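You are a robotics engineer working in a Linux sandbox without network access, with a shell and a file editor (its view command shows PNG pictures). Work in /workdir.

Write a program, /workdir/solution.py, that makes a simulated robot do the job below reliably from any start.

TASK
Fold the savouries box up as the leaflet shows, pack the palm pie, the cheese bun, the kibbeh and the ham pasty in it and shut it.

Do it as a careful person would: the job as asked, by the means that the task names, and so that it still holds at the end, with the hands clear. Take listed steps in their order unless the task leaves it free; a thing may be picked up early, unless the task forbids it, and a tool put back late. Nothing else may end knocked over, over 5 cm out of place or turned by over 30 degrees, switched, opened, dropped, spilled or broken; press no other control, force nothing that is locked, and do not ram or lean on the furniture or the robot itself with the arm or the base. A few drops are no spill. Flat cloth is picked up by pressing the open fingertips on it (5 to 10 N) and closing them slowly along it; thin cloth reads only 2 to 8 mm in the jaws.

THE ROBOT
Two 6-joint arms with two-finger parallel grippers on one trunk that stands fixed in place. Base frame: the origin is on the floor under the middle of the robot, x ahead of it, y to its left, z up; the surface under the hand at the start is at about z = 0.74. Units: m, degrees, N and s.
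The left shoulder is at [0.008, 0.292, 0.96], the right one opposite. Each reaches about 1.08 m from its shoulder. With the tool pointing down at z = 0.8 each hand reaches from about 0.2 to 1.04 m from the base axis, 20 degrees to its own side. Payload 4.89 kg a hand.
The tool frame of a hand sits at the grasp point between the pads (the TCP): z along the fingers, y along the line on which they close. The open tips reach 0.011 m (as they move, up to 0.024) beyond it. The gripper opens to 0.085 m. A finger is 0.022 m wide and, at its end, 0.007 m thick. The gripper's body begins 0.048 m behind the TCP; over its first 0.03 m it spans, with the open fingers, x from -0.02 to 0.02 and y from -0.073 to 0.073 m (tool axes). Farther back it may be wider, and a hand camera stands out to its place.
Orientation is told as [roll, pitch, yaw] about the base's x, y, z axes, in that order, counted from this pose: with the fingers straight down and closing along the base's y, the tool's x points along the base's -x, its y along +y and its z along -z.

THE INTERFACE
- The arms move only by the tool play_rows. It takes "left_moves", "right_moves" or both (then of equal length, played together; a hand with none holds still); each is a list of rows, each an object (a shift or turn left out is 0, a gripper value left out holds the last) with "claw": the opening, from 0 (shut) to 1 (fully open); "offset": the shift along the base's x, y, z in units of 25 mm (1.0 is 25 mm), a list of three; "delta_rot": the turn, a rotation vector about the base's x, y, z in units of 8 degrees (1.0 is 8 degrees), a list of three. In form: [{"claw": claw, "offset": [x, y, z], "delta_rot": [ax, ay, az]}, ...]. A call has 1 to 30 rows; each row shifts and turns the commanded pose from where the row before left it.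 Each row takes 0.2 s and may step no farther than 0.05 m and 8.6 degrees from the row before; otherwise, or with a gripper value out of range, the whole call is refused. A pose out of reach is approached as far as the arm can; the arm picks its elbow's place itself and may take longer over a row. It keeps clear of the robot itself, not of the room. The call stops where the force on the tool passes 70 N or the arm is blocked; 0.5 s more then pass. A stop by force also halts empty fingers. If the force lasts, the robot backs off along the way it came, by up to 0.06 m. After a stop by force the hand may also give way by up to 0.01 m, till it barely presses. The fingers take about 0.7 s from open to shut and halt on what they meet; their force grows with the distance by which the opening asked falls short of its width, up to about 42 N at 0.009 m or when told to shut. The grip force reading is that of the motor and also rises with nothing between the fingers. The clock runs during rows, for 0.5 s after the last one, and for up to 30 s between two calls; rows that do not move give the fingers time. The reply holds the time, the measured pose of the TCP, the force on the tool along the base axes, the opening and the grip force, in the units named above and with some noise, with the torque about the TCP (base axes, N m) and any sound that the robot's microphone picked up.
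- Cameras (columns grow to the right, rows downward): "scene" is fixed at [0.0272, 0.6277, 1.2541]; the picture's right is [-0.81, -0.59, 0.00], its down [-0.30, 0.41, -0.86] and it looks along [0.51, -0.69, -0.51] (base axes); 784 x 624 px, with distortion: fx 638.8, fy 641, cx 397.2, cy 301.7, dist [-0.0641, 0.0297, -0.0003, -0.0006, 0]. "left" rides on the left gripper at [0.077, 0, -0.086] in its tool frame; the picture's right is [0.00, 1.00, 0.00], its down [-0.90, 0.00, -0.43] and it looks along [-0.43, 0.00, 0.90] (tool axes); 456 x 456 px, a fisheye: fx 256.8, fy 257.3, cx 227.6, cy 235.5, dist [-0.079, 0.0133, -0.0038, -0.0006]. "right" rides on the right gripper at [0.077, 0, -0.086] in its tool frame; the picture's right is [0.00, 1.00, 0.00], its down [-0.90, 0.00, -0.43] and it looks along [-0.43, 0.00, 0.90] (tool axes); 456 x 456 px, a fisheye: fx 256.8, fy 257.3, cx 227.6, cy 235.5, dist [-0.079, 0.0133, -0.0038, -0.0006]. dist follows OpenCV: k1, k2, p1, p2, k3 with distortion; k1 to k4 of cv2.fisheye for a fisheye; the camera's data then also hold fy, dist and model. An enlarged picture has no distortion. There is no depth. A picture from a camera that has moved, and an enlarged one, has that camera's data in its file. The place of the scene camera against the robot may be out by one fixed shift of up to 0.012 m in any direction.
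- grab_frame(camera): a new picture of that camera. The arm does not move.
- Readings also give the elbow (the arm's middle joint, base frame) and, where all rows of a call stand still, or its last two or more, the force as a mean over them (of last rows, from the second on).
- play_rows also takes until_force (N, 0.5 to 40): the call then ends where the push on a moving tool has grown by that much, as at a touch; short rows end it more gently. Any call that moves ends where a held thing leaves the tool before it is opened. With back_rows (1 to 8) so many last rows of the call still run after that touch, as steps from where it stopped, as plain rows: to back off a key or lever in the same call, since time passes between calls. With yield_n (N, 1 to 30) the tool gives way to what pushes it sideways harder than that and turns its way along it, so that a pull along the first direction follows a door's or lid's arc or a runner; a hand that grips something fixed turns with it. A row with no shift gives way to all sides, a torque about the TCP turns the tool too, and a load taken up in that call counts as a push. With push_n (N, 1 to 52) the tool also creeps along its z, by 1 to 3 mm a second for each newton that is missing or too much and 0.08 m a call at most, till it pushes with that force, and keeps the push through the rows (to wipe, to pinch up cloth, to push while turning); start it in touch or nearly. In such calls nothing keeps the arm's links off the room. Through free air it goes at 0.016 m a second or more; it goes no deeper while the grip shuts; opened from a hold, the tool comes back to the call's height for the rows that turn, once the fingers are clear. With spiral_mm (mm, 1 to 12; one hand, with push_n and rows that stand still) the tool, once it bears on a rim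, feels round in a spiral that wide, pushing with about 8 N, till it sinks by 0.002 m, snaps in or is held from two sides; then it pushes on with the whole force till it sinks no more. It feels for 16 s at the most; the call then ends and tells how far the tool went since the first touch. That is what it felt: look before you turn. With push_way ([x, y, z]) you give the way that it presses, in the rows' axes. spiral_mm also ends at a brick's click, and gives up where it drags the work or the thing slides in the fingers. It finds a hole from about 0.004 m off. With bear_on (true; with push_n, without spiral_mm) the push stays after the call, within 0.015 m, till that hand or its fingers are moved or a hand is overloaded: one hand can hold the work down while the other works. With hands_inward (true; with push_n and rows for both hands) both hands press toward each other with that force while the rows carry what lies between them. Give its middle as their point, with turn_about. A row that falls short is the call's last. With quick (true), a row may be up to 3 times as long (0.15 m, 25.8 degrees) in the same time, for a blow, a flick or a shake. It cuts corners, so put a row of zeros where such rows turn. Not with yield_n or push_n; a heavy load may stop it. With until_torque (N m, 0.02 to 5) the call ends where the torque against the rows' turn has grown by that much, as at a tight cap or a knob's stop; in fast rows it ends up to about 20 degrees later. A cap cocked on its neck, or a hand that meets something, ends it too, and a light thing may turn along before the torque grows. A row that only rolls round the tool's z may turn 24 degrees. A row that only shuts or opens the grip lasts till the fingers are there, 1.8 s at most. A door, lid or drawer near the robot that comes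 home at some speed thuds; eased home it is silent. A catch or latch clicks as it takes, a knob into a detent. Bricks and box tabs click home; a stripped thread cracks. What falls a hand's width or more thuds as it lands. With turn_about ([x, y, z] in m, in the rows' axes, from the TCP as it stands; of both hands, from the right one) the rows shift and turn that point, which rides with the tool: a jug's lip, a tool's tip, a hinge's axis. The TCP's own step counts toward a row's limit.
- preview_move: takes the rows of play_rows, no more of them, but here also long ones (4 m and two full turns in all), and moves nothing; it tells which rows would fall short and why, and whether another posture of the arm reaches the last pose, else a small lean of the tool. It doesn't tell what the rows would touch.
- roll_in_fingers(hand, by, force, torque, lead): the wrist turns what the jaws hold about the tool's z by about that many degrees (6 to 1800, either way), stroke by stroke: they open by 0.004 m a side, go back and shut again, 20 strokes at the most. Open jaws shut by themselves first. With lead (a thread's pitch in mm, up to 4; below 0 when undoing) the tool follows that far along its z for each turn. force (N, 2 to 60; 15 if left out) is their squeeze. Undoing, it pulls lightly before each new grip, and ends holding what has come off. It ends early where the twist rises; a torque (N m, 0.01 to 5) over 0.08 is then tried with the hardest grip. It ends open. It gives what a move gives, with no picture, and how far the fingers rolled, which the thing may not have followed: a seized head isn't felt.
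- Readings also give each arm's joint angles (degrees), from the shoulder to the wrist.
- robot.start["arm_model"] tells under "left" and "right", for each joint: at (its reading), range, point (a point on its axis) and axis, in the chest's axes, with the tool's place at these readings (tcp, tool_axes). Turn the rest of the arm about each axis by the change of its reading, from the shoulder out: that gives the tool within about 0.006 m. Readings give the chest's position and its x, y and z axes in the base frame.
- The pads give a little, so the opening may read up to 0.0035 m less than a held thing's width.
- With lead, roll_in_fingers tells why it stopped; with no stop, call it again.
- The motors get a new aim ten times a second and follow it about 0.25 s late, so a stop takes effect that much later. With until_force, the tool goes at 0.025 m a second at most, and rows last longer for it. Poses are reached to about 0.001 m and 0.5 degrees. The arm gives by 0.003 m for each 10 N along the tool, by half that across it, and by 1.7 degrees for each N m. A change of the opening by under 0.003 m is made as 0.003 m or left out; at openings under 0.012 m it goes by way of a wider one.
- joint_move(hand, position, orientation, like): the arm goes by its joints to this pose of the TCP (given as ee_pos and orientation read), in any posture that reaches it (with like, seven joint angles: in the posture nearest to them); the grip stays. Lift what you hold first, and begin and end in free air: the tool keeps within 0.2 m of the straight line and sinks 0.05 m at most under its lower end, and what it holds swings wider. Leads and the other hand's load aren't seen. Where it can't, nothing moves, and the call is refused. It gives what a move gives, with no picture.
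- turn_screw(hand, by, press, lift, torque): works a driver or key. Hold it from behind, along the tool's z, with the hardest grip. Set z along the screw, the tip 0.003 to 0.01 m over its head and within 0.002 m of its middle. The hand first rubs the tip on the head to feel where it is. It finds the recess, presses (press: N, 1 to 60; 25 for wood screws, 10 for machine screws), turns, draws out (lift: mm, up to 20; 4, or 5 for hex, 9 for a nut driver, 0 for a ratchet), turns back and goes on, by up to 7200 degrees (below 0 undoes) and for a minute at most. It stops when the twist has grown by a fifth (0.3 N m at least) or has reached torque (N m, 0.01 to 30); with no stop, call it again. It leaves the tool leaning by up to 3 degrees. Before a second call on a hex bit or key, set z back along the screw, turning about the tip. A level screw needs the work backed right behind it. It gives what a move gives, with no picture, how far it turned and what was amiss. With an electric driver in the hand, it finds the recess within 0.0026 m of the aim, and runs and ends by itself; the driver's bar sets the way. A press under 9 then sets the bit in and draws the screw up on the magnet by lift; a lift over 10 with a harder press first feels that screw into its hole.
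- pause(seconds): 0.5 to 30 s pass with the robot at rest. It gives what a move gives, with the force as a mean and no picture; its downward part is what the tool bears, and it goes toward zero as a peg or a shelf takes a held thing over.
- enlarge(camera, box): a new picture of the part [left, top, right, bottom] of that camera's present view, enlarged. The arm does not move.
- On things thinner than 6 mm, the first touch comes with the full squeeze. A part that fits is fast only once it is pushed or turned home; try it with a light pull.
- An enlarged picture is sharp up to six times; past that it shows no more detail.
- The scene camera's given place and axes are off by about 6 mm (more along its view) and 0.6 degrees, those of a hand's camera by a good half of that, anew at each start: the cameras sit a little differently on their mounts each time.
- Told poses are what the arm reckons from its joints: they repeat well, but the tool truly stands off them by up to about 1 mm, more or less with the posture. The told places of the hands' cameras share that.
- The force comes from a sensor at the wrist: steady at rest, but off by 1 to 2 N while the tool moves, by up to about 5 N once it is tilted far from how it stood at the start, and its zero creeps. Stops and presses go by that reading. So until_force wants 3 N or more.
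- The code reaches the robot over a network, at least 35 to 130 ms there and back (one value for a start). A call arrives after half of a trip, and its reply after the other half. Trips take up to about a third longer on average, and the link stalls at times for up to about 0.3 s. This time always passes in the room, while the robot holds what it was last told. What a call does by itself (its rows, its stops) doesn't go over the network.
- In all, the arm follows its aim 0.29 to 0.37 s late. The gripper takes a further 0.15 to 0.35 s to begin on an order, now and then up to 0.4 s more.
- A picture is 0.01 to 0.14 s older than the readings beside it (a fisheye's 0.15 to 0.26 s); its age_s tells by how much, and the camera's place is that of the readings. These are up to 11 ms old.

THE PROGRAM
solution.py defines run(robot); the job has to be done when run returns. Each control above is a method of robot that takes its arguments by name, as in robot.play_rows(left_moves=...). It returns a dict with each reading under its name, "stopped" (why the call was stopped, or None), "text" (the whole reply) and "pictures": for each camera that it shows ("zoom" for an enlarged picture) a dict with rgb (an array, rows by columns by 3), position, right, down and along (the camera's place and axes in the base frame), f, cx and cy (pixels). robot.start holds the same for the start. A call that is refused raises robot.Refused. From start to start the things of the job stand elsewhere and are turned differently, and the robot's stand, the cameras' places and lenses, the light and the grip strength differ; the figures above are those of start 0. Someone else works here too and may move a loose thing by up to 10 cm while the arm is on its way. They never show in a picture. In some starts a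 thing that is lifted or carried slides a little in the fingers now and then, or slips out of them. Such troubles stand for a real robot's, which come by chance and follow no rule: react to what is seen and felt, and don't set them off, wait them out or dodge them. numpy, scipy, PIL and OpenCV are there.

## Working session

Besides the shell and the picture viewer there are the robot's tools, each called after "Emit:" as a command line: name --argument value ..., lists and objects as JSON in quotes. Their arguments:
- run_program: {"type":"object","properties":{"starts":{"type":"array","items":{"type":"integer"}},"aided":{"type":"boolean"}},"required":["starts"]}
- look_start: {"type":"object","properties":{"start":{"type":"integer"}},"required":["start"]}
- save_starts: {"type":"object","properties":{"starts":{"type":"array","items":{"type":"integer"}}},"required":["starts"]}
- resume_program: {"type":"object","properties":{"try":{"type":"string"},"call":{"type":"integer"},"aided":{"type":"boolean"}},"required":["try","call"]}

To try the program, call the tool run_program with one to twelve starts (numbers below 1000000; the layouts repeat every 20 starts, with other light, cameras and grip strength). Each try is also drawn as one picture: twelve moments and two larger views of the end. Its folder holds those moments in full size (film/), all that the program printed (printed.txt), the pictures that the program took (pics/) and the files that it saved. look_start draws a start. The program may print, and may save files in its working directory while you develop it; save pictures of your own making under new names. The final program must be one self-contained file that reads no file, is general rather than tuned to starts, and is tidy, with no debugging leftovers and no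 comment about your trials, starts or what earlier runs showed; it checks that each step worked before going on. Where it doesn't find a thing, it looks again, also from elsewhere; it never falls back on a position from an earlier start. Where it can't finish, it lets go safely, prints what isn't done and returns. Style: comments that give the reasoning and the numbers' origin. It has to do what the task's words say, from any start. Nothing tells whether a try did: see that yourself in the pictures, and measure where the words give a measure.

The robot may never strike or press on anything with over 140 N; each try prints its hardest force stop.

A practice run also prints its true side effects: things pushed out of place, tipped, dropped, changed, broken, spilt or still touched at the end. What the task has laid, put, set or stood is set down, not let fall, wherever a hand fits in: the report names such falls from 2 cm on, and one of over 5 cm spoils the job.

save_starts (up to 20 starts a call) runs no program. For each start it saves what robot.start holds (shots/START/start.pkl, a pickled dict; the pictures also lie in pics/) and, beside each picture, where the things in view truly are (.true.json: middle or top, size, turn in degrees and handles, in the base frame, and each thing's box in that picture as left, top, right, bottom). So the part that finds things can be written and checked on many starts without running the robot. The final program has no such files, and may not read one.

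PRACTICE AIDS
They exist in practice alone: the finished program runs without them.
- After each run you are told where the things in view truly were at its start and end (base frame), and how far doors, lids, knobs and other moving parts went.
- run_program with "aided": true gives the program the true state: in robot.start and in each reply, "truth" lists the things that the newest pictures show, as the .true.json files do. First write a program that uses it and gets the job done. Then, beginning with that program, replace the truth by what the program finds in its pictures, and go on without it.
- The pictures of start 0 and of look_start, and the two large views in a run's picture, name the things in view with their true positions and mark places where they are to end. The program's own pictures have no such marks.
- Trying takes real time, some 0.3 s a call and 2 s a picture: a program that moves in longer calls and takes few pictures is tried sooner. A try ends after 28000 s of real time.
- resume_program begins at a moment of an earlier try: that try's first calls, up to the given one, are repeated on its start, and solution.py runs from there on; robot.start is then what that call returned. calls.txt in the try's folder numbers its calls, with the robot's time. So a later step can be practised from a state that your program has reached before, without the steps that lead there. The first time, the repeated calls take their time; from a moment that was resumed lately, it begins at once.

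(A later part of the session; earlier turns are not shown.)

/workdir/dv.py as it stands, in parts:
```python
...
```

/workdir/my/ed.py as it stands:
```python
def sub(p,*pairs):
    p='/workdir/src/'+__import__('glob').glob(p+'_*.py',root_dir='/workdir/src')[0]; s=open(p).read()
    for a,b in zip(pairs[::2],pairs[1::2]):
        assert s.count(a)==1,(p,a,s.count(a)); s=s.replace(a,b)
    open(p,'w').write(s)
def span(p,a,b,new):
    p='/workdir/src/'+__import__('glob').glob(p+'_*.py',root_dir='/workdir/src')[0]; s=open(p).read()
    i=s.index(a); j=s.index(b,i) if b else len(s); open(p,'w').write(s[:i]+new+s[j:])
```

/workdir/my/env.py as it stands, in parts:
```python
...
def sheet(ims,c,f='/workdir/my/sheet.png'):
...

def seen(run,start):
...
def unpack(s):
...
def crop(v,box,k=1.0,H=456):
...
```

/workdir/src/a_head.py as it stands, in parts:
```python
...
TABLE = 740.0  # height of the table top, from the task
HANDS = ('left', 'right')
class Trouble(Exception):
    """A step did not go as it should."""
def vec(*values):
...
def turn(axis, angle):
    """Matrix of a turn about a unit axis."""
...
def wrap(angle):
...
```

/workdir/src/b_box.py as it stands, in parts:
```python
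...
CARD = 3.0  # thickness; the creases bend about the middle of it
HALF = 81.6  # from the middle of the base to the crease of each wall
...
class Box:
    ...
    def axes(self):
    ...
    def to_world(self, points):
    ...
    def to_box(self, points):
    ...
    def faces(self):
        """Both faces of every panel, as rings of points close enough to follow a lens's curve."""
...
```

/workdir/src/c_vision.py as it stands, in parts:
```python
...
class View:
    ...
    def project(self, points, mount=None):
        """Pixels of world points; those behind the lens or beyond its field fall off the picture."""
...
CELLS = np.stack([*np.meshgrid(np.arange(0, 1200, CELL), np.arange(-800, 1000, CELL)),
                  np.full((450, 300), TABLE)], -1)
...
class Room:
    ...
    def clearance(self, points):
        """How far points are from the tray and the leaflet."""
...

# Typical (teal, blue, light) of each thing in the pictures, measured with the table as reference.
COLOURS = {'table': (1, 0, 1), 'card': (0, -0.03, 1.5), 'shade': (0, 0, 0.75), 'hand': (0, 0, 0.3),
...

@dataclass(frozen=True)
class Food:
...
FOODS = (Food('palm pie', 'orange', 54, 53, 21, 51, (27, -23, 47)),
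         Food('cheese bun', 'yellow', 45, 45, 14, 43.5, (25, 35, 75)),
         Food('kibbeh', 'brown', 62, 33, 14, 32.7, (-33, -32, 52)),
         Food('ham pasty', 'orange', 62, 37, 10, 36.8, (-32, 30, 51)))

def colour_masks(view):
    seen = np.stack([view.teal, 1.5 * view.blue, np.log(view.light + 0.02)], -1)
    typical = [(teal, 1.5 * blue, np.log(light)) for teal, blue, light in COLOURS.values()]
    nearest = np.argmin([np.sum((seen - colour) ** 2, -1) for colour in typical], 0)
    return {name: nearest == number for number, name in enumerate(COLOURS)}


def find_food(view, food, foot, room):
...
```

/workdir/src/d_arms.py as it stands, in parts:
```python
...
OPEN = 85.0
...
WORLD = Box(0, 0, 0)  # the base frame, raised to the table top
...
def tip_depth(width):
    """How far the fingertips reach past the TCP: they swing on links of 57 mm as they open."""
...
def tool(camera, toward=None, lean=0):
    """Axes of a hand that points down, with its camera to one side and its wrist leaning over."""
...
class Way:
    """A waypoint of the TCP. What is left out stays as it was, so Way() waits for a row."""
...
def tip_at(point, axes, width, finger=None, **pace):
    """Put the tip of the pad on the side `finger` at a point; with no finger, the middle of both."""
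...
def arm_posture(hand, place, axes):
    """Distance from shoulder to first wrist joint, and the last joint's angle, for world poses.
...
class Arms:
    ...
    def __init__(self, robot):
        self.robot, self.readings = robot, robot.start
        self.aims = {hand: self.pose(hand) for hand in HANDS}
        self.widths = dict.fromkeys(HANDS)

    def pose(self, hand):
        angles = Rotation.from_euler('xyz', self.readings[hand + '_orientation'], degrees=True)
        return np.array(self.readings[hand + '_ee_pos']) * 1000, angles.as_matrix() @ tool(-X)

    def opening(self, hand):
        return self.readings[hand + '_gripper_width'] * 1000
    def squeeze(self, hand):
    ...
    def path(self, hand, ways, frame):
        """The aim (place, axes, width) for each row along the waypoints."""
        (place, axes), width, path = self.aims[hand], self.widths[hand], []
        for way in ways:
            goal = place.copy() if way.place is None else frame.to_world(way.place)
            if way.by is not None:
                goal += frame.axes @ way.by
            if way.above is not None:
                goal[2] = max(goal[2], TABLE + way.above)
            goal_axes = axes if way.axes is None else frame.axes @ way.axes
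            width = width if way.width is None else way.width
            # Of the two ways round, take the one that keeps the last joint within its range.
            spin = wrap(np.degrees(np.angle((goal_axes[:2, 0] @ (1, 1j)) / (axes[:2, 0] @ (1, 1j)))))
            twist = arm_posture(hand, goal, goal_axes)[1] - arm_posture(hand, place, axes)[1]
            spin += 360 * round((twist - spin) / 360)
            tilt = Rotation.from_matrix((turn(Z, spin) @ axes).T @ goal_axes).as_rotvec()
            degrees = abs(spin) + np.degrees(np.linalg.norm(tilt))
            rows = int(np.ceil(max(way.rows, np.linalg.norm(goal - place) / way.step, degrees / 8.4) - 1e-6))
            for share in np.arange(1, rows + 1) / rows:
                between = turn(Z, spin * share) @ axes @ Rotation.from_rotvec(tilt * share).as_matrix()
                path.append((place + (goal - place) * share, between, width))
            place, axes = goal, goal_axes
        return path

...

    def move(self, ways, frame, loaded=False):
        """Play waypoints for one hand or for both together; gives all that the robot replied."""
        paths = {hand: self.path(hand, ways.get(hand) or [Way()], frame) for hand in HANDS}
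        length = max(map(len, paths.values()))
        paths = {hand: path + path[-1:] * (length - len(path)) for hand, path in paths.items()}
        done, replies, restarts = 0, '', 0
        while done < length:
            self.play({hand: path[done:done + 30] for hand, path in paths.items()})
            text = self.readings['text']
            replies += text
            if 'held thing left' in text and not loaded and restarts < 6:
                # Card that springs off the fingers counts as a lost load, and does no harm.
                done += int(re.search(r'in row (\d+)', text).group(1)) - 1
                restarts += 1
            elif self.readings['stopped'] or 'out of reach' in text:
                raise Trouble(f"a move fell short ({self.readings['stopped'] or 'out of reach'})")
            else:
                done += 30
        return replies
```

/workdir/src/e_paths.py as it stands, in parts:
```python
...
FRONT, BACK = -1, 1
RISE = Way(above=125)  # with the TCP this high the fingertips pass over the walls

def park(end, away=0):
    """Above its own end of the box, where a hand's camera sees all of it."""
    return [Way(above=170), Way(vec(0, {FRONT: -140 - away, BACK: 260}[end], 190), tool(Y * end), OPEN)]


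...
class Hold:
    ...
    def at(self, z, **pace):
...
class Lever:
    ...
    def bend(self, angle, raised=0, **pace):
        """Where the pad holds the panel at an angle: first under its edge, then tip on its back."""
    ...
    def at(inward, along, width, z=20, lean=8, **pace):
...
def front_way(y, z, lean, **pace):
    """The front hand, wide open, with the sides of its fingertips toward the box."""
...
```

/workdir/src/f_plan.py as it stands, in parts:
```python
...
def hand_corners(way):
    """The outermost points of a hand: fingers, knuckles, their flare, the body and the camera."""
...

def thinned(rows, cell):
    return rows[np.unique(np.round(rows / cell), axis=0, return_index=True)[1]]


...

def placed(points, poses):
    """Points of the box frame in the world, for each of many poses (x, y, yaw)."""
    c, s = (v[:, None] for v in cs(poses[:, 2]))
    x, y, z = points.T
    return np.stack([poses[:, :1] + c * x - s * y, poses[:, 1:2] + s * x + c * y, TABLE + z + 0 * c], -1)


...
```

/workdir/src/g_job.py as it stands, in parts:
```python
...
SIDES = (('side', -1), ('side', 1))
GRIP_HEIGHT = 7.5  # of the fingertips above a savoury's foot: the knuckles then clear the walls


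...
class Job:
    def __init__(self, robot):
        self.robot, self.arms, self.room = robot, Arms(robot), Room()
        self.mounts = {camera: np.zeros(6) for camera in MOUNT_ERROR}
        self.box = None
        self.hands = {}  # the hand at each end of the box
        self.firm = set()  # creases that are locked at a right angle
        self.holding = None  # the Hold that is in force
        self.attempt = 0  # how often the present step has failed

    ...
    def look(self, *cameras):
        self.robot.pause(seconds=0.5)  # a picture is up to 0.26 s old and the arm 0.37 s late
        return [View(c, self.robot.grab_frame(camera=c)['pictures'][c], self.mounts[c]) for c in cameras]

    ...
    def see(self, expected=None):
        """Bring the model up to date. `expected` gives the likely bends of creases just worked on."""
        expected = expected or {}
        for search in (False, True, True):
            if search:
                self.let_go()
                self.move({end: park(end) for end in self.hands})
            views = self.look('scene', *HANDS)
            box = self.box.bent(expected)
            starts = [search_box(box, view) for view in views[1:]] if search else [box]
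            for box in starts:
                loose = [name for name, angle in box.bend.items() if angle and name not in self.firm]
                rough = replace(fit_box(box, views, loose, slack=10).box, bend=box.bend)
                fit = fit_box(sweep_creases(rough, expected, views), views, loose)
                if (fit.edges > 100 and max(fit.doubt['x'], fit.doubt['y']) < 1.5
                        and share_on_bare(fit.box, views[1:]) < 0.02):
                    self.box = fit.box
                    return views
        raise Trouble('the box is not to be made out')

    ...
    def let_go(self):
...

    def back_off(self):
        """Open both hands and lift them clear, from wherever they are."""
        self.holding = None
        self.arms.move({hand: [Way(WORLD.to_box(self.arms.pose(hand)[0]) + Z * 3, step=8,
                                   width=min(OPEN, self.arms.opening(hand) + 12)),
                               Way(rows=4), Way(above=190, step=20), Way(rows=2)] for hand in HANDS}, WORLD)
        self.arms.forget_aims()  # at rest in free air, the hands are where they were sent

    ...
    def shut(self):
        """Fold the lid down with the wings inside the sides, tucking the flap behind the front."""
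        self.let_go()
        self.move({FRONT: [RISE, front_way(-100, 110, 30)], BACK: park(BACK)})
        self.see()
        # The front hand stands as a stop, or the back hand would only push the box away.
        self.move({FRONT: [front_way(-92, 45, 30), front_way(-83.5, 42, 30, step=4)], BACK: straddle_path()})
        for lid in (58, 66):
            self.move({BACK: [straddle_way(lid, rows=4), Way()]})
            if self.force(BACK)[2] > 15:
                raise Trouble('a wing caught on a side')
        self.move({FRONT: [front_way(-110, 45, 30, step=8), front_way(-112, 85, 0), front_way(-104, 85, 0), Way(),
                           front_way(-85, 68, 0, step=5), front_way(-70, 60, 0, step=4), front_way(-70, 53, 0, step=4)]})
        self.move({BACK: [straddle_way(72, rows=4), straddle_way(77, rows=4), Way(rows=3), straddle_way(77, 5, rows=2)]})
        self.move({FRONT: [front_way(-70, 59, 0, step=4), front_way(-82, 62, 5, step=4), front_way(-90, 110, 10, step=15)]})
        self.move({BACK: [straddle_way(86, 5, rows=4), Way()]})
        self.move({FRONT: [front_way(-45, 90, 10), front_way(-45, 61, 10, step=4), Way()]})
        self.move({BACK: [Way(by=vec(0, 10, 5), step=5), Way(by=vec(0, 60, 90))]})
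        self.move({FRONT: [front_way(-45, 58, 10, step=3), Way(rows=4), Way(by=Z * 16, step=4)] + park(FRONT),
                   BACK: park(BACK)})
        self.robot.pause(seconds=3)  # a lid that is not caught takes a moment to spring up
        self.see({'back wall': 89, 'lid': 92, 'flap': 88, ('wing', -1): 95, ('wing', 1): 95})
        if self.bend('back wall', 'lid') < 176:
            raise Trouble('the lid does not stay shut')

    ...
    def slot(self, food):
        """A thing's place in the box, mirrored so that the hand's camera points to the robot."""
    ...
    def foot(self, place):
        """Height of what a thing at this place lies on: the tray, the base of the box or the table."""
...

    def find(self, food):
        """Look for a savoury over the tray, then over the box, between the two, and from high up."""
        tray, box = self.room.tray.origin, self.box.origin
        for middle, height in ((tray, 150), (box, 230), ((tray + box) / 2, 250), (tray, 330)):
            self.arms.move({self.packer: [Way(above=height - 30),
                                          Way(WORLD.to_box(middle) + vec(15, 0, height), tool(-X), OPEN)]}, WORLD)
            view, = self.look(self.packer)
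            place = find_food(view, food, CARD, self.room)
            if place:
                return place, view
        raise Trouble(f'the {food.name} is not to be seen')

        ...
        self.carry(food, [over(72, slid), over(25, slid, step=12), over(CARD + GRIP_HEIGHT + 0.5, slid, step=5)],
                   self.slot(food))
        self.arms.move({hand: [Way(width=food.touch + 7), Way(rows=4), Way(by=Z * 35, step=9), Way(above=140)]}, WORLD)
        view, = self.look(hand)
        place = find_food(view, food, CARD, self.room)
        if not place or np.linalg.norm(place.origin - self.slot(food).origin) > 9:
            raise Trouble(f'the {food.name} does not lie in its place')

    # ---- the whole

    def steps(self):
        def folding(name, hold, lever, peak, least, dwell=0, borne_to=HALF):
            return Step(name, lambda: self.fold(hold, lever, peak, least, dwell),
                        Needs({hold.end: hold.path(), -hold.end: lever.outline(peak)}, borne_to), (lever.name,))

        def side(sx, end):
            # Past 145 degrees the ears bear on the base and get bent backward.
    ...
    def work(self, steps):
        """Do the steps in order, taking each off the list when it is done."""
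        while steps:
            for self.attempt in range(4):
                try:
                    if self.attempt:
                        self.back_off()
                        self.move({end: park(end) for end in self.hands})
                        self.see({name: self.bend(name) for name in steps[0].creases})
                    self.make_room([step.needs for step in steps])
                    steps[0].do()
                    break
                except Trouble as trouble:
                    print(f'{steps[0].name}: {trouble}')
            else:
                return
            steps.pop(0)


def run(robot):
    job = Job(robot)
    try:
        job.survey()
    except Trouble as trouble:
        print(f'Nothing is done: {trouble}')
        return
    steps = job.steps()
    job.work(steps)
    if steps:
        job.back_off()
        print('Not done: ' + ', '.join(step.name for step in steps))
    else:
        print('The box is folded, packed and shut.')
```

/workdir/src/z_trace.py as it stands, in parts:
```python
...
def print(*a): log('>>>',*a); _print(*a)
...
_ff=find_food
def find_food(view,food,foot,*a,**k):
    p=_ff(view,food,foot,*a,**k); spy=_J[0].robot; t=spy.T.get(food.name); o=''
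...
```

```bash
cd /workdir && cat > my/e1.py <<'E'
exec(open('/workdir/my/ed.py').read())
span('c','# Typical (teal, blue, light)','@dataclass(frozen=True)','''# Typical (teal, blue) of things in the pictures. Brightness is left out: the hands cast shadows.
COLOURS = {'table': (1, 0), 'grey': (0, 0), 'orange': (-1.4, -0.8), 'yellow': (-0.57, -0.39),
           'brown': (-1.06, -0.28)}


''')
span('c','def colour_masks','def find_food','''def colour_masks(view):
    nearest = np.argmin([np.hypot(view.teal - teal, 1.5 * (view.blue - blue))
                         for teal, blue in COLOURS.values()], 0)
    return {name: nearest == number for number, name in enumerate(COLOURS)}


''')
sub('d','''        self.widths = dict.fromkeys(HANDS)

    def pose''','''        self.widths = dict.fromkeys(HANDS)
        self.loaded = None  # the hand that carries something: no waypoint opens it

    def settle(self, seconds=0.5):
        self.readings = self.robot.pause(seconds=seconds)

    def pose''',
'''            width = width if way.width is None else way.width
''','''            if way.width is not None and hand != self.loaded:
                width = way.width
''',
'def move(self, ways, frame, loaded=False):','def move(self, ways, frame):',
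'''            if 'held thing left' in text and not loaded and restarts < 6:
                # Card that springs off the fingers counts as a lost load, and does no harm.
''','''            if 'held thing left' in text and restarts < 6:
                # Card that springs off the fingers counts as that too. The caller checks the result.
''')
sub('e','''def park(end, away=0):
    """Above its own end of the box, where a hand's camera sees all of it."""
    return [Way(above=170), Way(vec(0, {FRONT: -140 - away, BACK: 260}[end], 190), tool(Y * end), OPEN)]
''','''def park(end, away=0, height=190):
    """Above its own end of the box, where a hand's camera sees all of it."""
    y = -140 - away if end == FRONT else 260
    return [Way(above=height - 20), Way(vec(0, y, height), tool(Y * end), OPEN)]
''')
sub('f','''def thinned(''','''def hand_gap(points, way):
    """How far the nearest of these points is from a hand's fingers, knuckles, body and camera."""
    half, tip = way.width / 2, tip_depth(way.width)
    local = (points - way.place) @ way.axes
    local[:, 1] = abs(local[:, 1])
    blocks = (((-11, half, tip - 42), (11, half + 14, tip)),
              ((-14, half, tip - 60), (14, half + 32, tip - 42)),
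              ((-20, 0, -100), (20, 76, -48)), ((-55, 0, -400), (100, 40, -85)))
    return min(np.maximum(low - local, local - high).max(1).min() for low, high in blocks)


def thinned(''',
'''def placed(''','''def upright_points(box):
    """Points all over the card that stands up from the table, in the world."""
    points = np.vstack([ring.mean(0) + (ring - ring.mean(0)) * share
                        for ring in box.faces()[1::2] for share in (1, 0.7, 0.4, 0.1)])
    return thinned(points[points[:, 2] > TABLE + 10], 5)


def placed(''')
sub('g','''        self.robot.pause(seconds=0.5)  # a picture''','''        self.arms.settle()  # a picture''',
'''                self.let_go()
                self.move({end: park(end) for end in self.hands})
            views''','''                self.park()
            views''',
'''    def back_off(self):
        """Open both hands and lift them clear, from wherever they are."""''','''    def park(self, away=0):
        self.let_go()
        height = OVER_LID if self.bend('back wall') > 10 else 190
        self.move({end: park(end, away, height) for end in self.hands})

    def back_off(self):
        """Let go of the card and lift both hands clear, from wherever they are."""''',
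'''                        self.move({end: park(end) for end in self.hands})
                        self.see({name''','''                        self.park()
                        self.see({name''',
'''        self.robot.pause(seconds=3)''','''        self.arms.settle(3)''',
'''GRIP_HEIGHT = 7.5  # of the fingertips above a savoury's foot: the knuckles then clear the walls
''','''OVER_LID = 265  # with the TCP this high the fingertips pass over the raised lid
GRIP_HEIGHT = 7.5  # of the fingertips above a savoury's foot: the knuckles then clear the walls
OVER_WALL, OVER_TRAY = 75, 48  # fingertip heights at which a held savoury passes these
''',
'''        self.attempt = 0  #''','''        self.picked_at = None  # where the savoury in the hand was taken up
        self.attempt = 0  #''',
'''        self.let_go()
        self.move({FRONT: [RISE, front_way(-100, 110, 30)], BACK: park(BACK)})
        self.see()
''','''        for food in self.missing():
            self.pack(food)
        self.park()
        self.move({FRONT: [front_way(-100, 110, 30)]})
        self.see()
''')
span('g','    def find(self, food):','    # ---- the whole','''    def freedom(self, ways, frame, things):
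        """The mm that the packing hand has to spare along these waypoints."""
        spare, things = [], frame.to_box(things)
        for way in ways:
            stretch, twist = arm_posture(self.packer, frame.to_world(way.place), frame.axes @ way.axes)
            over_tray = frame.to_world(hand_corners(way)) + Z * 50  # so only the leaflet counts
            spare += [hand_gap(things, way), self.room.clearance(over_tray).min(),
                      stretch - 160, 165 - abs(twist)]
        return min(spare)

    def find(self, food):
        """Look for a savoury over the tray, then over the box, then on either side of the box."""
        tray, box = self.room.tray.origin, self.box.origin
        for middle, height in ((tray, 150), (box, 200), ((tray + box) / 2, OVER_LID),
                               (box - X * 130, OVER_LID), (box + X * 130, OVER_LID)):
            ways = [Way(WORLD.to_box(middle) + vec(15, 0, z), tool(-X), OPEN) for z in (OVER_LID, height)]
            self.arms.move({self.packer: [Way(above=OVER_LID), *ways]}, WORLD)
            view, = self.look(self.packer)
            place = find_food(view, food, CARD, self.room)
            if place:
                return place, view
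        raise Trouble(f'the {food.name} is not to be seen')

    def grip_frame(self, food, place, view):
        """Turn the frame of a savoury so that its -x is the best side for the hand's camera."""
        masks, level = colour_masks(view), CELLS + Z * 17
        taken = np.uint8(view.at(sum(masks[f.colour] for f in FOODS), view.project(level)) > 0.5)
        others = level[cv2.morphologyEx(taken, cv2.MORPH_OPEN, np.ones((3, 3))) > 0]
        own = vec(food.length, food.width) / 2 + 6
        others = others[np.sum((place.to_box(others)[:, :2] / own) ** 2, 1) > 1]
        things = np.vstack([others, upright_points(self.box)])
        ways = [tip_at(Z * z, tool(-X), food.width + 12) for z in (12, 50, 100)]

        def worth(frame):
            swing = abs(wrap(frame.yaw - self.slot(food).yaw))
            return min(self.freedom(ways, frame, things), 14) - 0.02 * swing

        turns = range(0, 360, 15 if food.round else 180)
        return max((replace(place, yaw=place.yaw + angle) for angle in turns), key=worth)

    def close_gently(self, food):
        """Close by single millimetres till the grip reads 1.6 N, far under what leaves a dent."""
        for width in np.arange(food.touch + 1, food.touch - 6, -1):
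            # The gripper makes no change under 3 mm, so each step starts from a little wider.
            self.arms.move({self.packer: [Way(width=width + 3.5), Way(rows=3),
                                          Way(width=width), Way(rows=2)]}, WORLD)
            self.arms.settle()  # a running motor reads high
            if self.arms.squeeze(self.packer) >= 1.6:
                return
        raise Trouble(f'the fingers did not meet the {food.name}')

    def pick(self, food):
        hand, wide = self.packer, food.width + 12
        place, view = self.find(food)
        for _ in range(4):
            # The last look is from just above it, so that nothing has time to change.
            frame = self.grip_frame(food, place, view)
            ways = [tip_at(Z * z, tool(-X), wide) for z in (self.arms.tip(hand, frame)[2], 60)]
            self.arms.move({hand: ways}, frame)
            view, = self.look(hand)
            place = find_food(view, food, self.foot(frame), self.room)
            if not place:
                place, view = self.find(food)
            elif np.linalg.norm(place.origin - frame.origin) < 6:
                break
        else:
            raise Trouble(f'the {food.name} does not stay in view')
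        twist = 0 if food.round else wrap(2 * (place.yaw - frame.yaw)) / 2
        frame = replace(place, yaw=frame.yaw + twist)
        low = self.foot(frame) + GRIP_HEIGHT
        self.arms.move({hand: [tip_at(Z * 45, tool(-X), wide),
                               tip_at(Z * low, tool(-X), wide, step=9)]}, frame)
        self.close_gently(food)
        self.arms.loaded, self.picked_at = hand, frame

    def route(self, food, start, goal):
        """Waypoints that carry a savoury low, round the lid if need be, and up over the wall."""
        def through(*corners):
            corners = [self.box.to_box(start.origin), *corners, self.box.to_box(goal.origin)]
            points = np.vstack([np.linspace(a, b, 2 + int(np.linalg.norm(b - a) / 18))
                                for a, b in zip(corners, corners[1:])])
            heights = np.interp(abs(points).max(1), (130, 170), (OVER_WALL, OVER_TRAY))
            yaws = start.yaw - self.box.yaw + np.linspace(0, wrap(goal.yaw - start.yaw), len(points))
            return [tip_at(point + Z * z, tool(turn(Z, yaw) @ -X), food.touch, step=18)
                    for point, z, yaw in zip(points, heights, yaws)]

        routes, things = [through()], upright_points(self.box)
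        for x in (-190, 190):
            routes += [through(vec(x, -30, 0)), through(vec(x, 320, 0), vec(x, -30, 0))]
        return max(routes, key=lambda ways: min(self.freedom(ways, self.box, things), 15) - len(ways) / 9)

    def set_down(self, food, place, slid=0):
        """Lower the held savoury till its foot touches, open the fingers a little and rise."""
        ways = [tip_at(Z * z - X * slid, tool(-X), food.touch, step=step) for z, step in (
            (OVER_WALL, 18), (25, 12), (self.foot(place) + GRIP_HEIGHT - 1.5, 5))]
        self.arms.move({self.packer: ways}, place)
        self.arms.loaded = None
        self.arms.move({self.packer: [Way(width=food.touch + 7), Way(rows=4), Way(by=Z * 36, step=9),
                                      Way(above=140)]}, WORLD)

    def pack(self, food):
        hand = self.packer
        if not self.arms.loaded:
            self.park(130)
            self.pick(food)
            self.arms.move({hand: self.route(food, self.picked_at, self.slot(food))}, self.box)
        view = self.see()[1 + HANDS.index(hand)]
        tip, (_, axes) = self.arms.tip(hand, WORLD), self.arms.pose(hand)
        held = find_food(view, food, tip[2] - GRIP_HEIGHT, self.room)
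        slid = (WORLD.to_world(tip) - held.origin)[:2] if held else vec(99, 99)
        if np.linalg.norm(slid) > 18:
            if self.arms.squeeze(hand) < 0.6:
                self.arms.loaded = None
                raise Trouble(f'the {food.name} slipped out')
            slid[:] = 0
        self.set_down(food, self.slot(food), slid @ axes[:2, 0])
        place = find_food(self.see()[1 + HANDS.index(hand)], food, CARD, self.room)
        # The slots are 9 mm apart, but after some tries anywhere in the box will do.
        if not place or np.linalg.norm(place.origin - self.slot(food).origin) > 9 + 8 * self.attempt:
            raise Trouble(f'the {food.name} does not lie in its place')

    def missing(self):
        """The savouries that are not seen in the box."""
        self.park()
        view = self.see()[1 + HANDS.index(self.hands[FRONT])]
        if self.bend('back wall', 'lid') > 100:  # the lid hides them
            return []
        places = {food: find_food(view, food, CARD, self.room) for food in FOODS}
        return [food for food, place in places.items()
                if not place or max(abs(self.box.to_box(place.origin))) > HALF]

''')
E
python3 my/e1.py; cat my/t5.py
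```

```text
exec(open('/workdir/my/env.py').read())
RO=pickle.load(open('my/rooms.pkl','rb'))
AFTER=[None,{('side',-1):68,('side',1):68},{('ear',-1,1):90,('ear',1,1):90},{('ear',-1,-1):90,('ear',1,-1):90},{n:90 for n in FRONT_PANELS+SIDES},{('wing',-1):100},{('wing',1):100},{'flap':48},{'back wall':41,'lid':26},{},{},{},{},{}]
for k in range(20):
    b,e,t,l=RO[k]; j=Job.__new__(Job); r=j.room=Room(); r.edges=e; r.tray=Box(*t); r.leaflet=Box(*l); j.box=Box(*b); t0=time.time()
    S=j.steps(); lev=[c.cell_contents for c in S[0].do.__closure__ if isinstance(c.cell_contents,Lever)][0]; out=f'{k} {np.int32(b)} {lev.name[1]},{int(lev.camera[1])}:'
    def slide(goal): global out; out+=f' [{goal.x:.0f},{goal.y:.0f},{goal.yaw:.0f}]'; j.box=goal
    j.slide_to=slide
    for i,s in enumerate(S):
        try: j.make_room([q.needs for q in S[i:]])
        except Trouble: out+=' !!'
        if i<9 or i==13: out+=f' {j.margin(s.needs):.0f}'
        j.box=j.box.bent(AFTER[i] if i else {lev.name:68})
    print(out,f'{time.time()-t0:.0f}s')
```

View /workdir/my/lay.png

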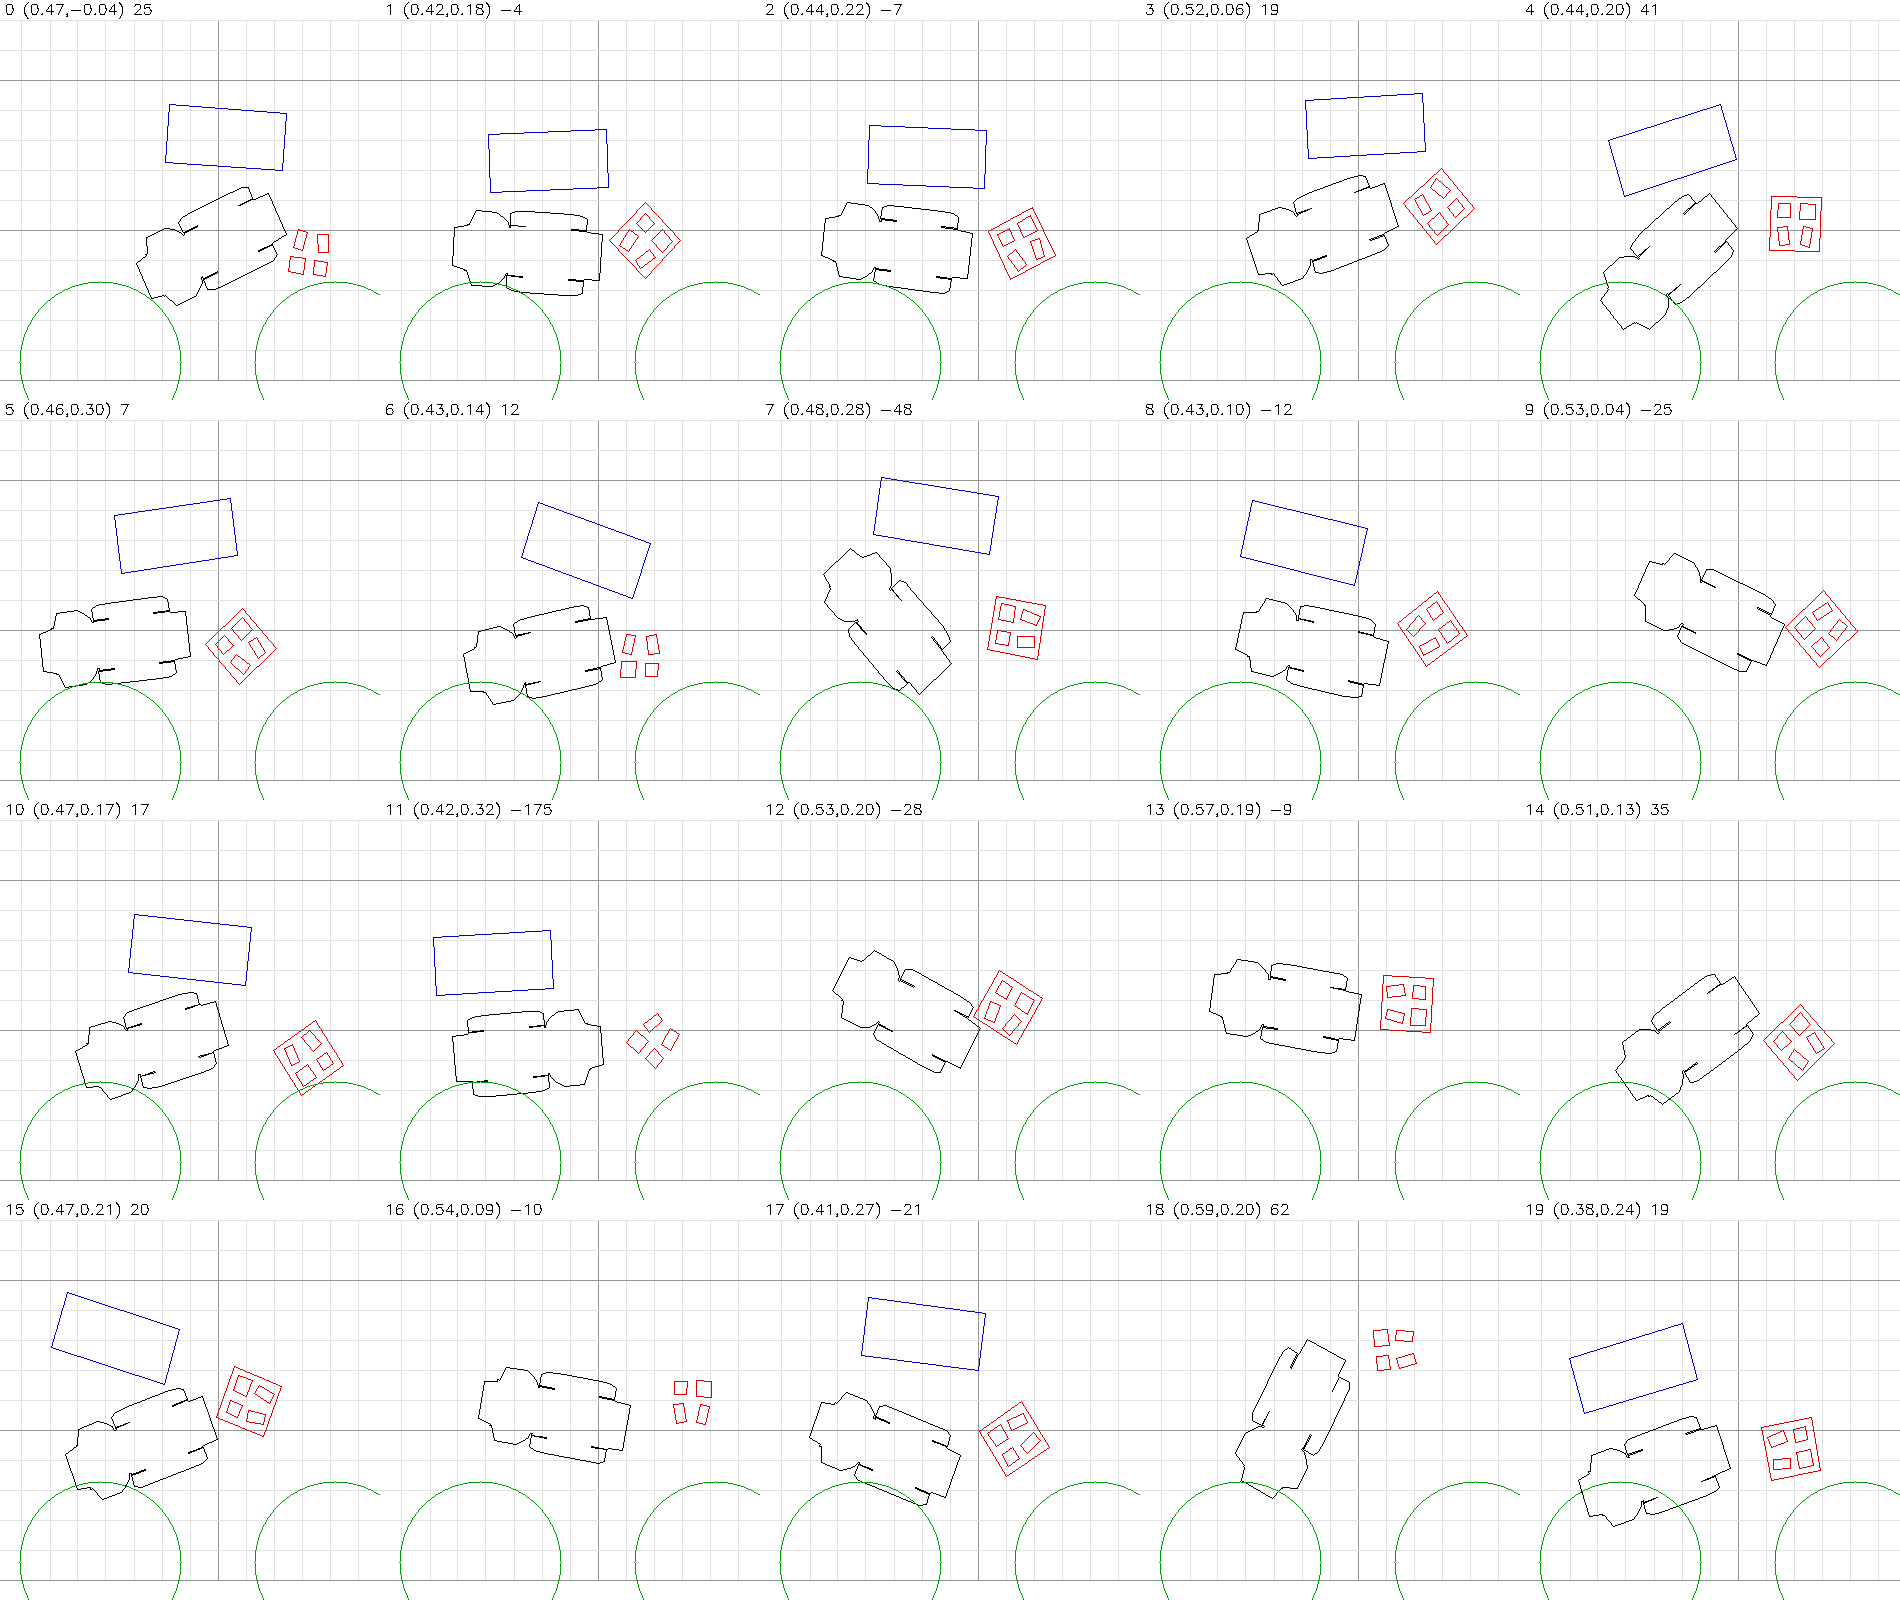

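```bash
cd /workdir && cat > my/e1.py <<'E'
exec(open('/workdir/my/ed.py').read())
sub('g','''self.picked_at = None  # where the savoury in the hand was taken up''','''self.picked = None  # the savoury that was last taken up, and from where''',
'''        self.arms.loaded, self.picked_at = hand, frame
''','''        self.arms.loaded, self.picked = hand, (food, frame)
''',
'self.route(food, self.picked_at, self.slot(food))','self.route(*self.picked, self.slot(food))',
'''            steps.pop(0)

''','''            steps.pop(0)

    def give_up(self):
        """Put back what is in the hand and leave the hands clear."""
        try:
            if self.arms.loaded:
                self.set_down(*self.picked)
            self.back_off()
        except Trouble as trouble:
            print(f'The hands may not be clear: {trouble}')

''',
'''        job.back_off()
        print(''','''        job.give_up()
        print(''')
E
python3 my/e1.py; ./dv.py tries=3 from=046:18:237
```

```text
(no output)
```

Emit:
resume_program --try "046_start18" --call 237 --aided true

```text
start 18: the program ran to its end; ended at 839 s after 252 calls; force stops 0; side effects: none; picture: runs/048_start18/film.png
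truly, at the start (base frame, m): savouries box middle [0.595, 0.204, 0.741], turned 62.0 degrees; palm pie middle [0.806, -0.083, 0.758], turned -175.0 degrees; savouries box inside top [0.593, 0.205, 0.743], turned 62.0 degrees; cheese bun middle [0.723, -0.09, 0.758], turned -175.0 degrees; kibbeh middle [0.813, -0.166, 0.758], turned -95.0 degrees; ham pasty middle [0.73, -0.174, 0.755], turned -75.0 degrees; savouries box back wall middle [0.5, 0.255, 0.741], turned to -0.0 degrees (shut 90.0, open 0.0); savouries box right side middle [0.646, 0.299, 0.741], turned to -0.0 degrees (shut 90.0, open 0.0); savouries box right back ear middle [0.552, 0.35, 0.741], turned to 0.0 degrees (shut 90.0, open 0.0); savouries box left side middle [0.543, 0.109, 0.741], turned to -0.0 degrees (shut 90.0, open 0.0); savouries box front wall middle [0.69, 0.152, 0.741], turned to -0.0 degrees (shut 90.0, open 0.0); savouries box left back ear middle [0.449, 0.16, 0.741], turned to 0.0 degrees (shut 90.0, open 0.0); savouries box right front ear middle [0.741, 0.248, 0.741], turned to -0.0 degrees (shut 90.0, open 0.0); savouries box wall top middle [0.716, 0.138, 0.741], turned to 0.0 degrees (shut 90.0, open 0.0); savouries box lid middle [0.409, 0.304, 0.741], turned to -0.0 degrees (shut 90.0, open 0.0); savouries box left front ear middle [0.638, 0.058, 0.741], turned to -0.0 degrees (shut 90.0, open 0.0)
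truly, at the end (base frame, m): savouries box middle [0.532, 0.176, 0.741], turned -2.0 degrees; palm pie middle [0.554, 0.148, 0.757], turned -167.0 degrees; savouries box inside top [0.532, 0.178, 0.743], turned -2.0 degrees; cheese bun middle [0.558, 0.207, 0.757], turned -171.0 degrees; kibbeh middle [0.499, 0.145, 0.757], turned -130.0 degrees; ham pasty middle [0.505, 0.206, 0.754], turned -133.0 degrees; savouries box lid flap middle [0.537, 0.351, 0.937], turned to 45.1 degrees (shut 90.0, open 0.0); savouries box right lid wing middle [0.61, 0.309, 0.858], turned to 96.9 degrees (shut 90.0, open 0.0); savouries box wall top middle [0.53, 0.098, 0.795], turned to 88.8 degrees (shut 90.0, open 0.0); savouries box lid middle [0.536, 0.329, 0.847], turned to 24.9 degrees (shut 90.0, open 0.0); savouries box left lid wing middle [0.461, 0.313, 0.858], turned to 95.9 degrees (shut 90.0, open 0.0); savouries box right side middle [0.614, 0.174, 0.768], turned to 89.1 degrees (shut 90.0, open 0.0); savouries box inner wall middle [0.53, 0.102, 0.768], turned to 90.5 degrees (shut 90.0, open 0.0); savouries box front wall middle [0.53, 0.095, 0.768], turned to 89.5 degrees (shut 90.0, open 0.0); savouries box right back ear middle [0.587, 0.253, 0.768], turned to 90.1 degrees (shut 90.0, open 0.0); savouries box left side middle [0.451, 0.179, 0.768], turned to 89.1 degrees (shut 90.0, open 0.0)
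truly, parts that move: savouries box back wall turns from 90 (shut) to 0 (open) degrees: -0 at the start, -0.1 to 88.7 on the way, 41.4 at the end; savouries box right side turns from 90 (shut) to 0 (open) degrees: -0 at the start, -0 to 89.1 on the way, 89.1 at the end; savouries box right back ear turns from 90 (shut) to 0 (open) degrees: 0 at the start, 0 to 90.1 on the way, 90.1 at the end; savouries box left side turns from 90 (shut) to 0 (open) degrees: -0 at the start, -0 to 89.1 on the way, 89.1 at the end; savouries box front wall turns from 90 (shut) to 0 (open) degrees: -0 at the start, -0 to 89.5 on the way, 89.5 at the end; savouries box left back ear turns from 90 (shut) to 0 (open) degrees: 0 at the start, 0 to 89.5 on the way, 89 at the end; savouries box right front ear turns from 90 (shut) to 0 (open) degrees: -0 at the start, -0 to 89.6 on the way, 89.6 at the end; savouries box wall top turns from 90 (shut) to 0 (open) degrees: 0 at the start, 0 to 88.8 on the way, 88.8 at the end
pack the ham pasty: the ham pasty does not lie in its place
pack the ham pasty: the ham pasty does not stay in view
pack the ham pasty: the ham pasty does not stay in view
```

```bash
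cd /workdir && W=170 ./lg 048 18 'DONE 8' | grep -v close_gently | cut -c1-150 | head -90; ./lg 048 18 | grep close_gently | sed 's/.*)w/w/' | tr -d '\n'
```

```text
== DONE 8 raise the lid at call 265, 488s
#266 492s let_go:1168<park R(-0 -1 101)w0g17.1  
#267 494s park:1173<pack L(-0 261 254)w85 R(-0 -270 253)w85  
#268 498s find:1394<pick R(264 -301 139)w85  
  food#270 palm pie foot 3.0 (808 -82 83) err(1.5 0.9 0.0) true in box(281 -251 18) tilt 0
#271 501s pick:1436<pack R(283 -250 59)w65  
  food#273 palm pie foot 4 (807 -82 83) err(0.7 1.3 0.0) true in box(281 -251 18) tilt 0
#274 504s pick:1448<pack R(282 -250 11)w65  
#285 528s pack:1483 R(26 -23 73)w49g1.7  
  see#289  [e277 d0.2 b0.001] err(0.0 -0.1 0.0) BW=71/41 lid=115/25 0.3s 
  food#289 palm pie foot 65.76650580375276 (561 156 69) err(2.6 4.3 0.0) true in box(26 -23 84) tilt 0
#290 533s set_down:1473<pack R(24 -27 8)w49g1.8  
#291 536s set_down:1475<pack R(23 -27 119)w58  
  see#295  [e379 d0.2 b0.001] err(0.1 -0.7 -0.0) BW=71/41 lid=114/25 0.3s 
  food#295 palm pie foot 3.0 (555 149 95) err(1.3 1.5 0.0) true in box(22 -27 17) tilt 0
== DONE 9 pack the palm pie at call 295, 537s
#296 540s park:1173<pack L(-0 260 254)w85 R(-1 -270 253)w85  
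#297 544s find:1394<pick R(264 -300 138)w85  
  food#299 cheese bun foot 3.0 (722 -89 84) err(-1.2 0.7 0.0) true in box(199 -260 18) tilt 0
#300 548s pick:1436<pack R(198 -259 60)w57  
  food#302 cheese bun foot 4 (721 -89 68) err(-2.0 0.6 0.0) true in box(199 -260 18) tilt 0
#303 551s pick:1448<pack R(197 -259 11)w57  
#316 578s pack:1483 R(26 35 74)w40g2.5  
  see#320  [e298 d0.2 b0.002] err(0.2 -0.7 0.1) BW=71/41 lid=114/25 0.3s 
  food#320 cheese bun foot 66.46016551471631 (558 215 74) err(-1.1 3.5 0.0) true in box(25 36 84) tilt 0
#321 582s set_down:1473<pack R(24 32 8)w40g2.1  
#322 586s set_down:1475<pack R(25 32 118)w50  
  see#326  [e330 d0.2 b0.002] err(0.3 -1.0 0.1) BW=71/41 lid=114/25 0.3s 
  food#326 cheese bun foot 3.0 (556 207 77) err(-1.9 -0.2 0.0) true in box(24 32 17) tilt 0
== DONE 10 pack the cheese bun at call 326, 587s
#327 590s park:1173<pack L(-0 260 254)w85 R(0 -270 254)w85  
#328 594s find:1394<pick R(264 -299 139)w85  
  food#330 kibbeh foot 3.0 (813 -167 87) err(-0.1 -0.5 2.1) true in box(290 -333 18) tilt 0
#331 598s pick:1436<pack R(292 -333 60)w45  
  food#333 kibbeh foot 4 (812 -166 85) err(-1.4 0.4 -0.1) true in box(290 -333 18) tilt 0
#334 601s pick:1448<pack R(291 -332 11)w45  
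#344 623s pack:1483 R(-31 -32 74)w32g2.1  
  see#348  [e357 d0.2 b0.001] err(-0.1 0.3 -0.1) BW=71/41 lid=115/25 0.3s 
  food#348 kibbeh foot 67.02331201864874 (500 146 51) err(-0.4 2.9 -0.1) true in box(-31 -35 84) tilt 0
#349 627s set_down:1473<pack R(-31 -32 9)w32g2.3  
#350 630s set_down:1475<pack R(-32 -32 118)w40  
  see#354  [e381 d0.2 b0.002] err(-0.1 0.0 -0.1) BW=71/41 lid=115/25 0.3s 
  food#354 kibbeh foot 3.0 (498 146 50) err(-1.3 0.7 -0.4) true in box(-32 -33 17) tilt 0
== DONE 11 pack the kibbeh at call 354, 631s
#355 634s park:1173<pack L(-0 260 254)w85 R(2 -270 253)w85  
#356 638s find:1394<pick R(267 -299 139)w85  
  food#358 ham pasty foot 3.0 (728 -174 105) err(-1.8 0.5 -0.1) true in box(209 -344 15) tilt 0
#359 643s pick:1436<pack R(210 -342 60)w49  
  food#361 ham pasty foot 4 (728 -175 105) err(-2.5 -0.6 0.2) true in box(209 -344 15) tilt 0
#362 646s pick:1448<pack R(209 -343 12)w49  
#374 670s pack:1483 R(-28 31 75)w36g3.6  
  see#378  [e330 d0.2 b0.002] err(0.2 -1.0 0.1) BW=71/41 lid=115/25 0.3s 
  food#378 ham pasty foot 67.27902394480007 (504 210 50) err(-1.9 2.4 1.6) true in box(-27 32 81) tilt 0
#379 675s set_down:1473<pack R(-28 30 9)w36g3.5  
#380 678s set_down:1475<pack R(-28 30 118)w44  
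  see#384  [e347 d0.2 b0.003] err(0.3 -0.9 0.2) BW=71/41 lid=115/25 0.3s 
  food#384 ham pasty foot 3.0 None  true in box(-28 30 14) tilt 0
>>> pack the ham pasty: the ham pasty does not lie in its place
#385 682s back_off:1178<_back L(-0 262 257)w85 R(-25 31 170)w56  
#386 685s park:1173 L(-0 260 254)w85 R(0 -141 255)w85  
  see#390  [e435 d0.3 b0.000] err(0.0 -0.3 -0.0) BW=71/41 lid=115/25 0.3s 
#391 688s park:1173<pack L(-0 260 254)w85 R(-1 -271 255)w85  
#392 691s find:1394<pick R(263 -301 140)w85  
  food#394 ham pasty foot 3.0 None  true in box(-28 29 14) tilt 0
#395 696s find:1394<pick R(15 -0 190)w85  
  food#397 ham pasty foot 3.0 (504 207 48) err(-1.5 0.9 0.5) true in box(-28 29 14) tilt 0
#398 700s pick:1436<pack R(-30 28 60)w49  
  food#400 ham pasty foot 3.0 None  true in box(-28 29 14) tilt 0
#401 705s find:1394<pick R(264 -301 140)w85  
  food#403 ham pasty foot 3.0 None  true in box(-28 29 14) tilt 0
#404 710s find:1394<pick R(15 -1 189)w85  
  food#406 ham pasty foot 3.0 (504 207 48) err(-1.3 0.8 0.6) true in box(-28 29 14) tilt 0
#407 714s pick:1436<pack R(-30 28 60)w49  
  food#409 ham pasty foot 3.0 None  true in box(-28 29 14) tilt 0
#410 720s find:1394<pick R(264 -302 139)w85  
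  food#412 ham pasty foot 3.0 None  true in box(-28 29 14) tilt 0
#413 724s find:1394<pick R(14 -2 190)w85  
  food#415 ham pasty foot 3.0 (503 207 48) err(-1.6 1.0 0.7) true in box(-28 29 14) tilt 0
#416 728s pick:1436<pack R(-31 27 60)w49  
  food#418 ham pasty foot 3.0 None  true in box(-28 29 14) tilt 0
#419 733s find:1394<pick R(264 -303 140)w85  
  food#421 ham pasty foot 3.0 None  true in box(-28 29 14) tilt 0
#422 738s find:1394<pick R(15 -2 189)w85  
  food#424 ham pasty foot 3.0 (504 207 48) err(-1.4 1.2 0.9) true in box(-28 29 14) tilt 0
#425 742s pick:1436<pack R(-29 28 60)w49  
  food#427 ham pasty foot 3.0 None  true in box(-28 29 14) tilt 0
#428 747s find:1394<pick R(264 -303 139)w85  
  food#430 ham pasty foot 3.0 None  true in box(-28 29 14) tilt 0
#431 752s find:1394<pick R(15 -2 189)w85  
  food#433 ham pasty foot 3.0 None  true in box(-28 29 14) tilt 0
w52g0.7  w52g1.0  w50g1.1  w44g8.3  w49g2.4  w44  w44  w43g0.9  w42g1.1  w42g2.1  w41g2.7  w34  w33  w32g0.6  w32g2.4  w37  w36  w36g0.8  w36g1.3  w36g3.2  
```

```bash
cd /workdir && W=170 ./lg 048 18 | sed -n '9,32p' | cut -c1-150; cat > my/t9.py <<'E'
exec(open('/workdir/my/env.py').read())
S=seen('048',18); ims=[]
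views,room,b,a,t=unpack(S[265]); ims+=[crop(v,a) for v in views]
views,room,b,a,t=unpack(S[384]); v=views[2]; ims.append(np.uint8(v.rgb[...,::-1])); M=colour_masks(v)
ims.append(np.uint8(np.dstack([M['brown'],M['yellow'],M['orange']]))*255); ims.append(crop(views[0],t))
sheet(ims,3)
E
python3 my/t9.py
```

```text
#251 453s press_edge:1230<raise_lid L(-1 246 6)F(-3 13 4)w86g1.6 R(0 -0 5)F(-2 -5 32)w0g10.7 LF=84 
#253 464s raise_lid:1322 L(-0 258 191)w85 R(1 -0 5)F(-2 -5 31)w0g10.8 LF=48 
  see#257  [e479 d0.2 b0.000] err(-0.0 0.4 -0.3) lid=15/-0 0.8s BW=16
#261 487s raise_lid:1327 L(-0 271 170)w40 R(1 -0 5)F(-1 -4 31)w0g11.4 BW=41 LF=45 
  see#265  [e262 d0.2 b0.000] err(0.0 0.3 0.0) BW=71/41 lid=115/25 0.8s lid=25
== DONE 8 raise the lid at call 265, 488s
#266 492s let_go:1168<park R(-0 -1 101)w0g17.1  
#267 494s park:1173<pack L(-0 261 254)w85 R(-0 -270 253)w85  
#268 498s find:1394<pick R(264 -301 139)w85  
  food#270 palm pie foot 3.0 (808 -82 83) err(1.5 0.9 0.0) true in box(281 -251 18) tilt 0
#271 501s pick:1436<pack R(283 -250 59)w65  
  food#273 palm pie foot 4 (807 -82 83) err(0.7 1.3 0.0) true in box(281 -251 18) tilt 0
#274 504s pick:1448<pack R(282 -250 11)w65  
#275 506s close_gently:1422<pick R(282 -250 8)w52g0.7  
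#277 510s close_gently:1422<pick R(282 -250 8)w52g1.0  
#279 514s close_gently:1422<pick R(282 -250 8)w50g1.1  
#281 518s close_gently:1422<pick R(282 -250 8)F(-1 -1 5)w44g8.3  
#283 521s close_gently:1422<pick R(282 -250 8)w49g2.4  
#285 528s pack:1483 R(26 -23 73)w49g1.7  
  see#289  [e277 d0.2 b0.001] err(0.0 -0.1 0.0) BW=71/41 lid=115/25 0.3s 
  food#289 palm pie foot 65.76650580375276 (561 156 69) err(2.6 4.3 0.0) true in box(26 -23 84) tilt 0
#290 533s set_down:1473<pack R(24 -27 8)w49g1.8  
#291 536s set_down:1475<pack R(23 -27 119)w58  
  see#295  [e379 d0.2 b0.001] err(0.1 -0.7 -0.0) BW=71/41 lid=114/25 0.3s 
```

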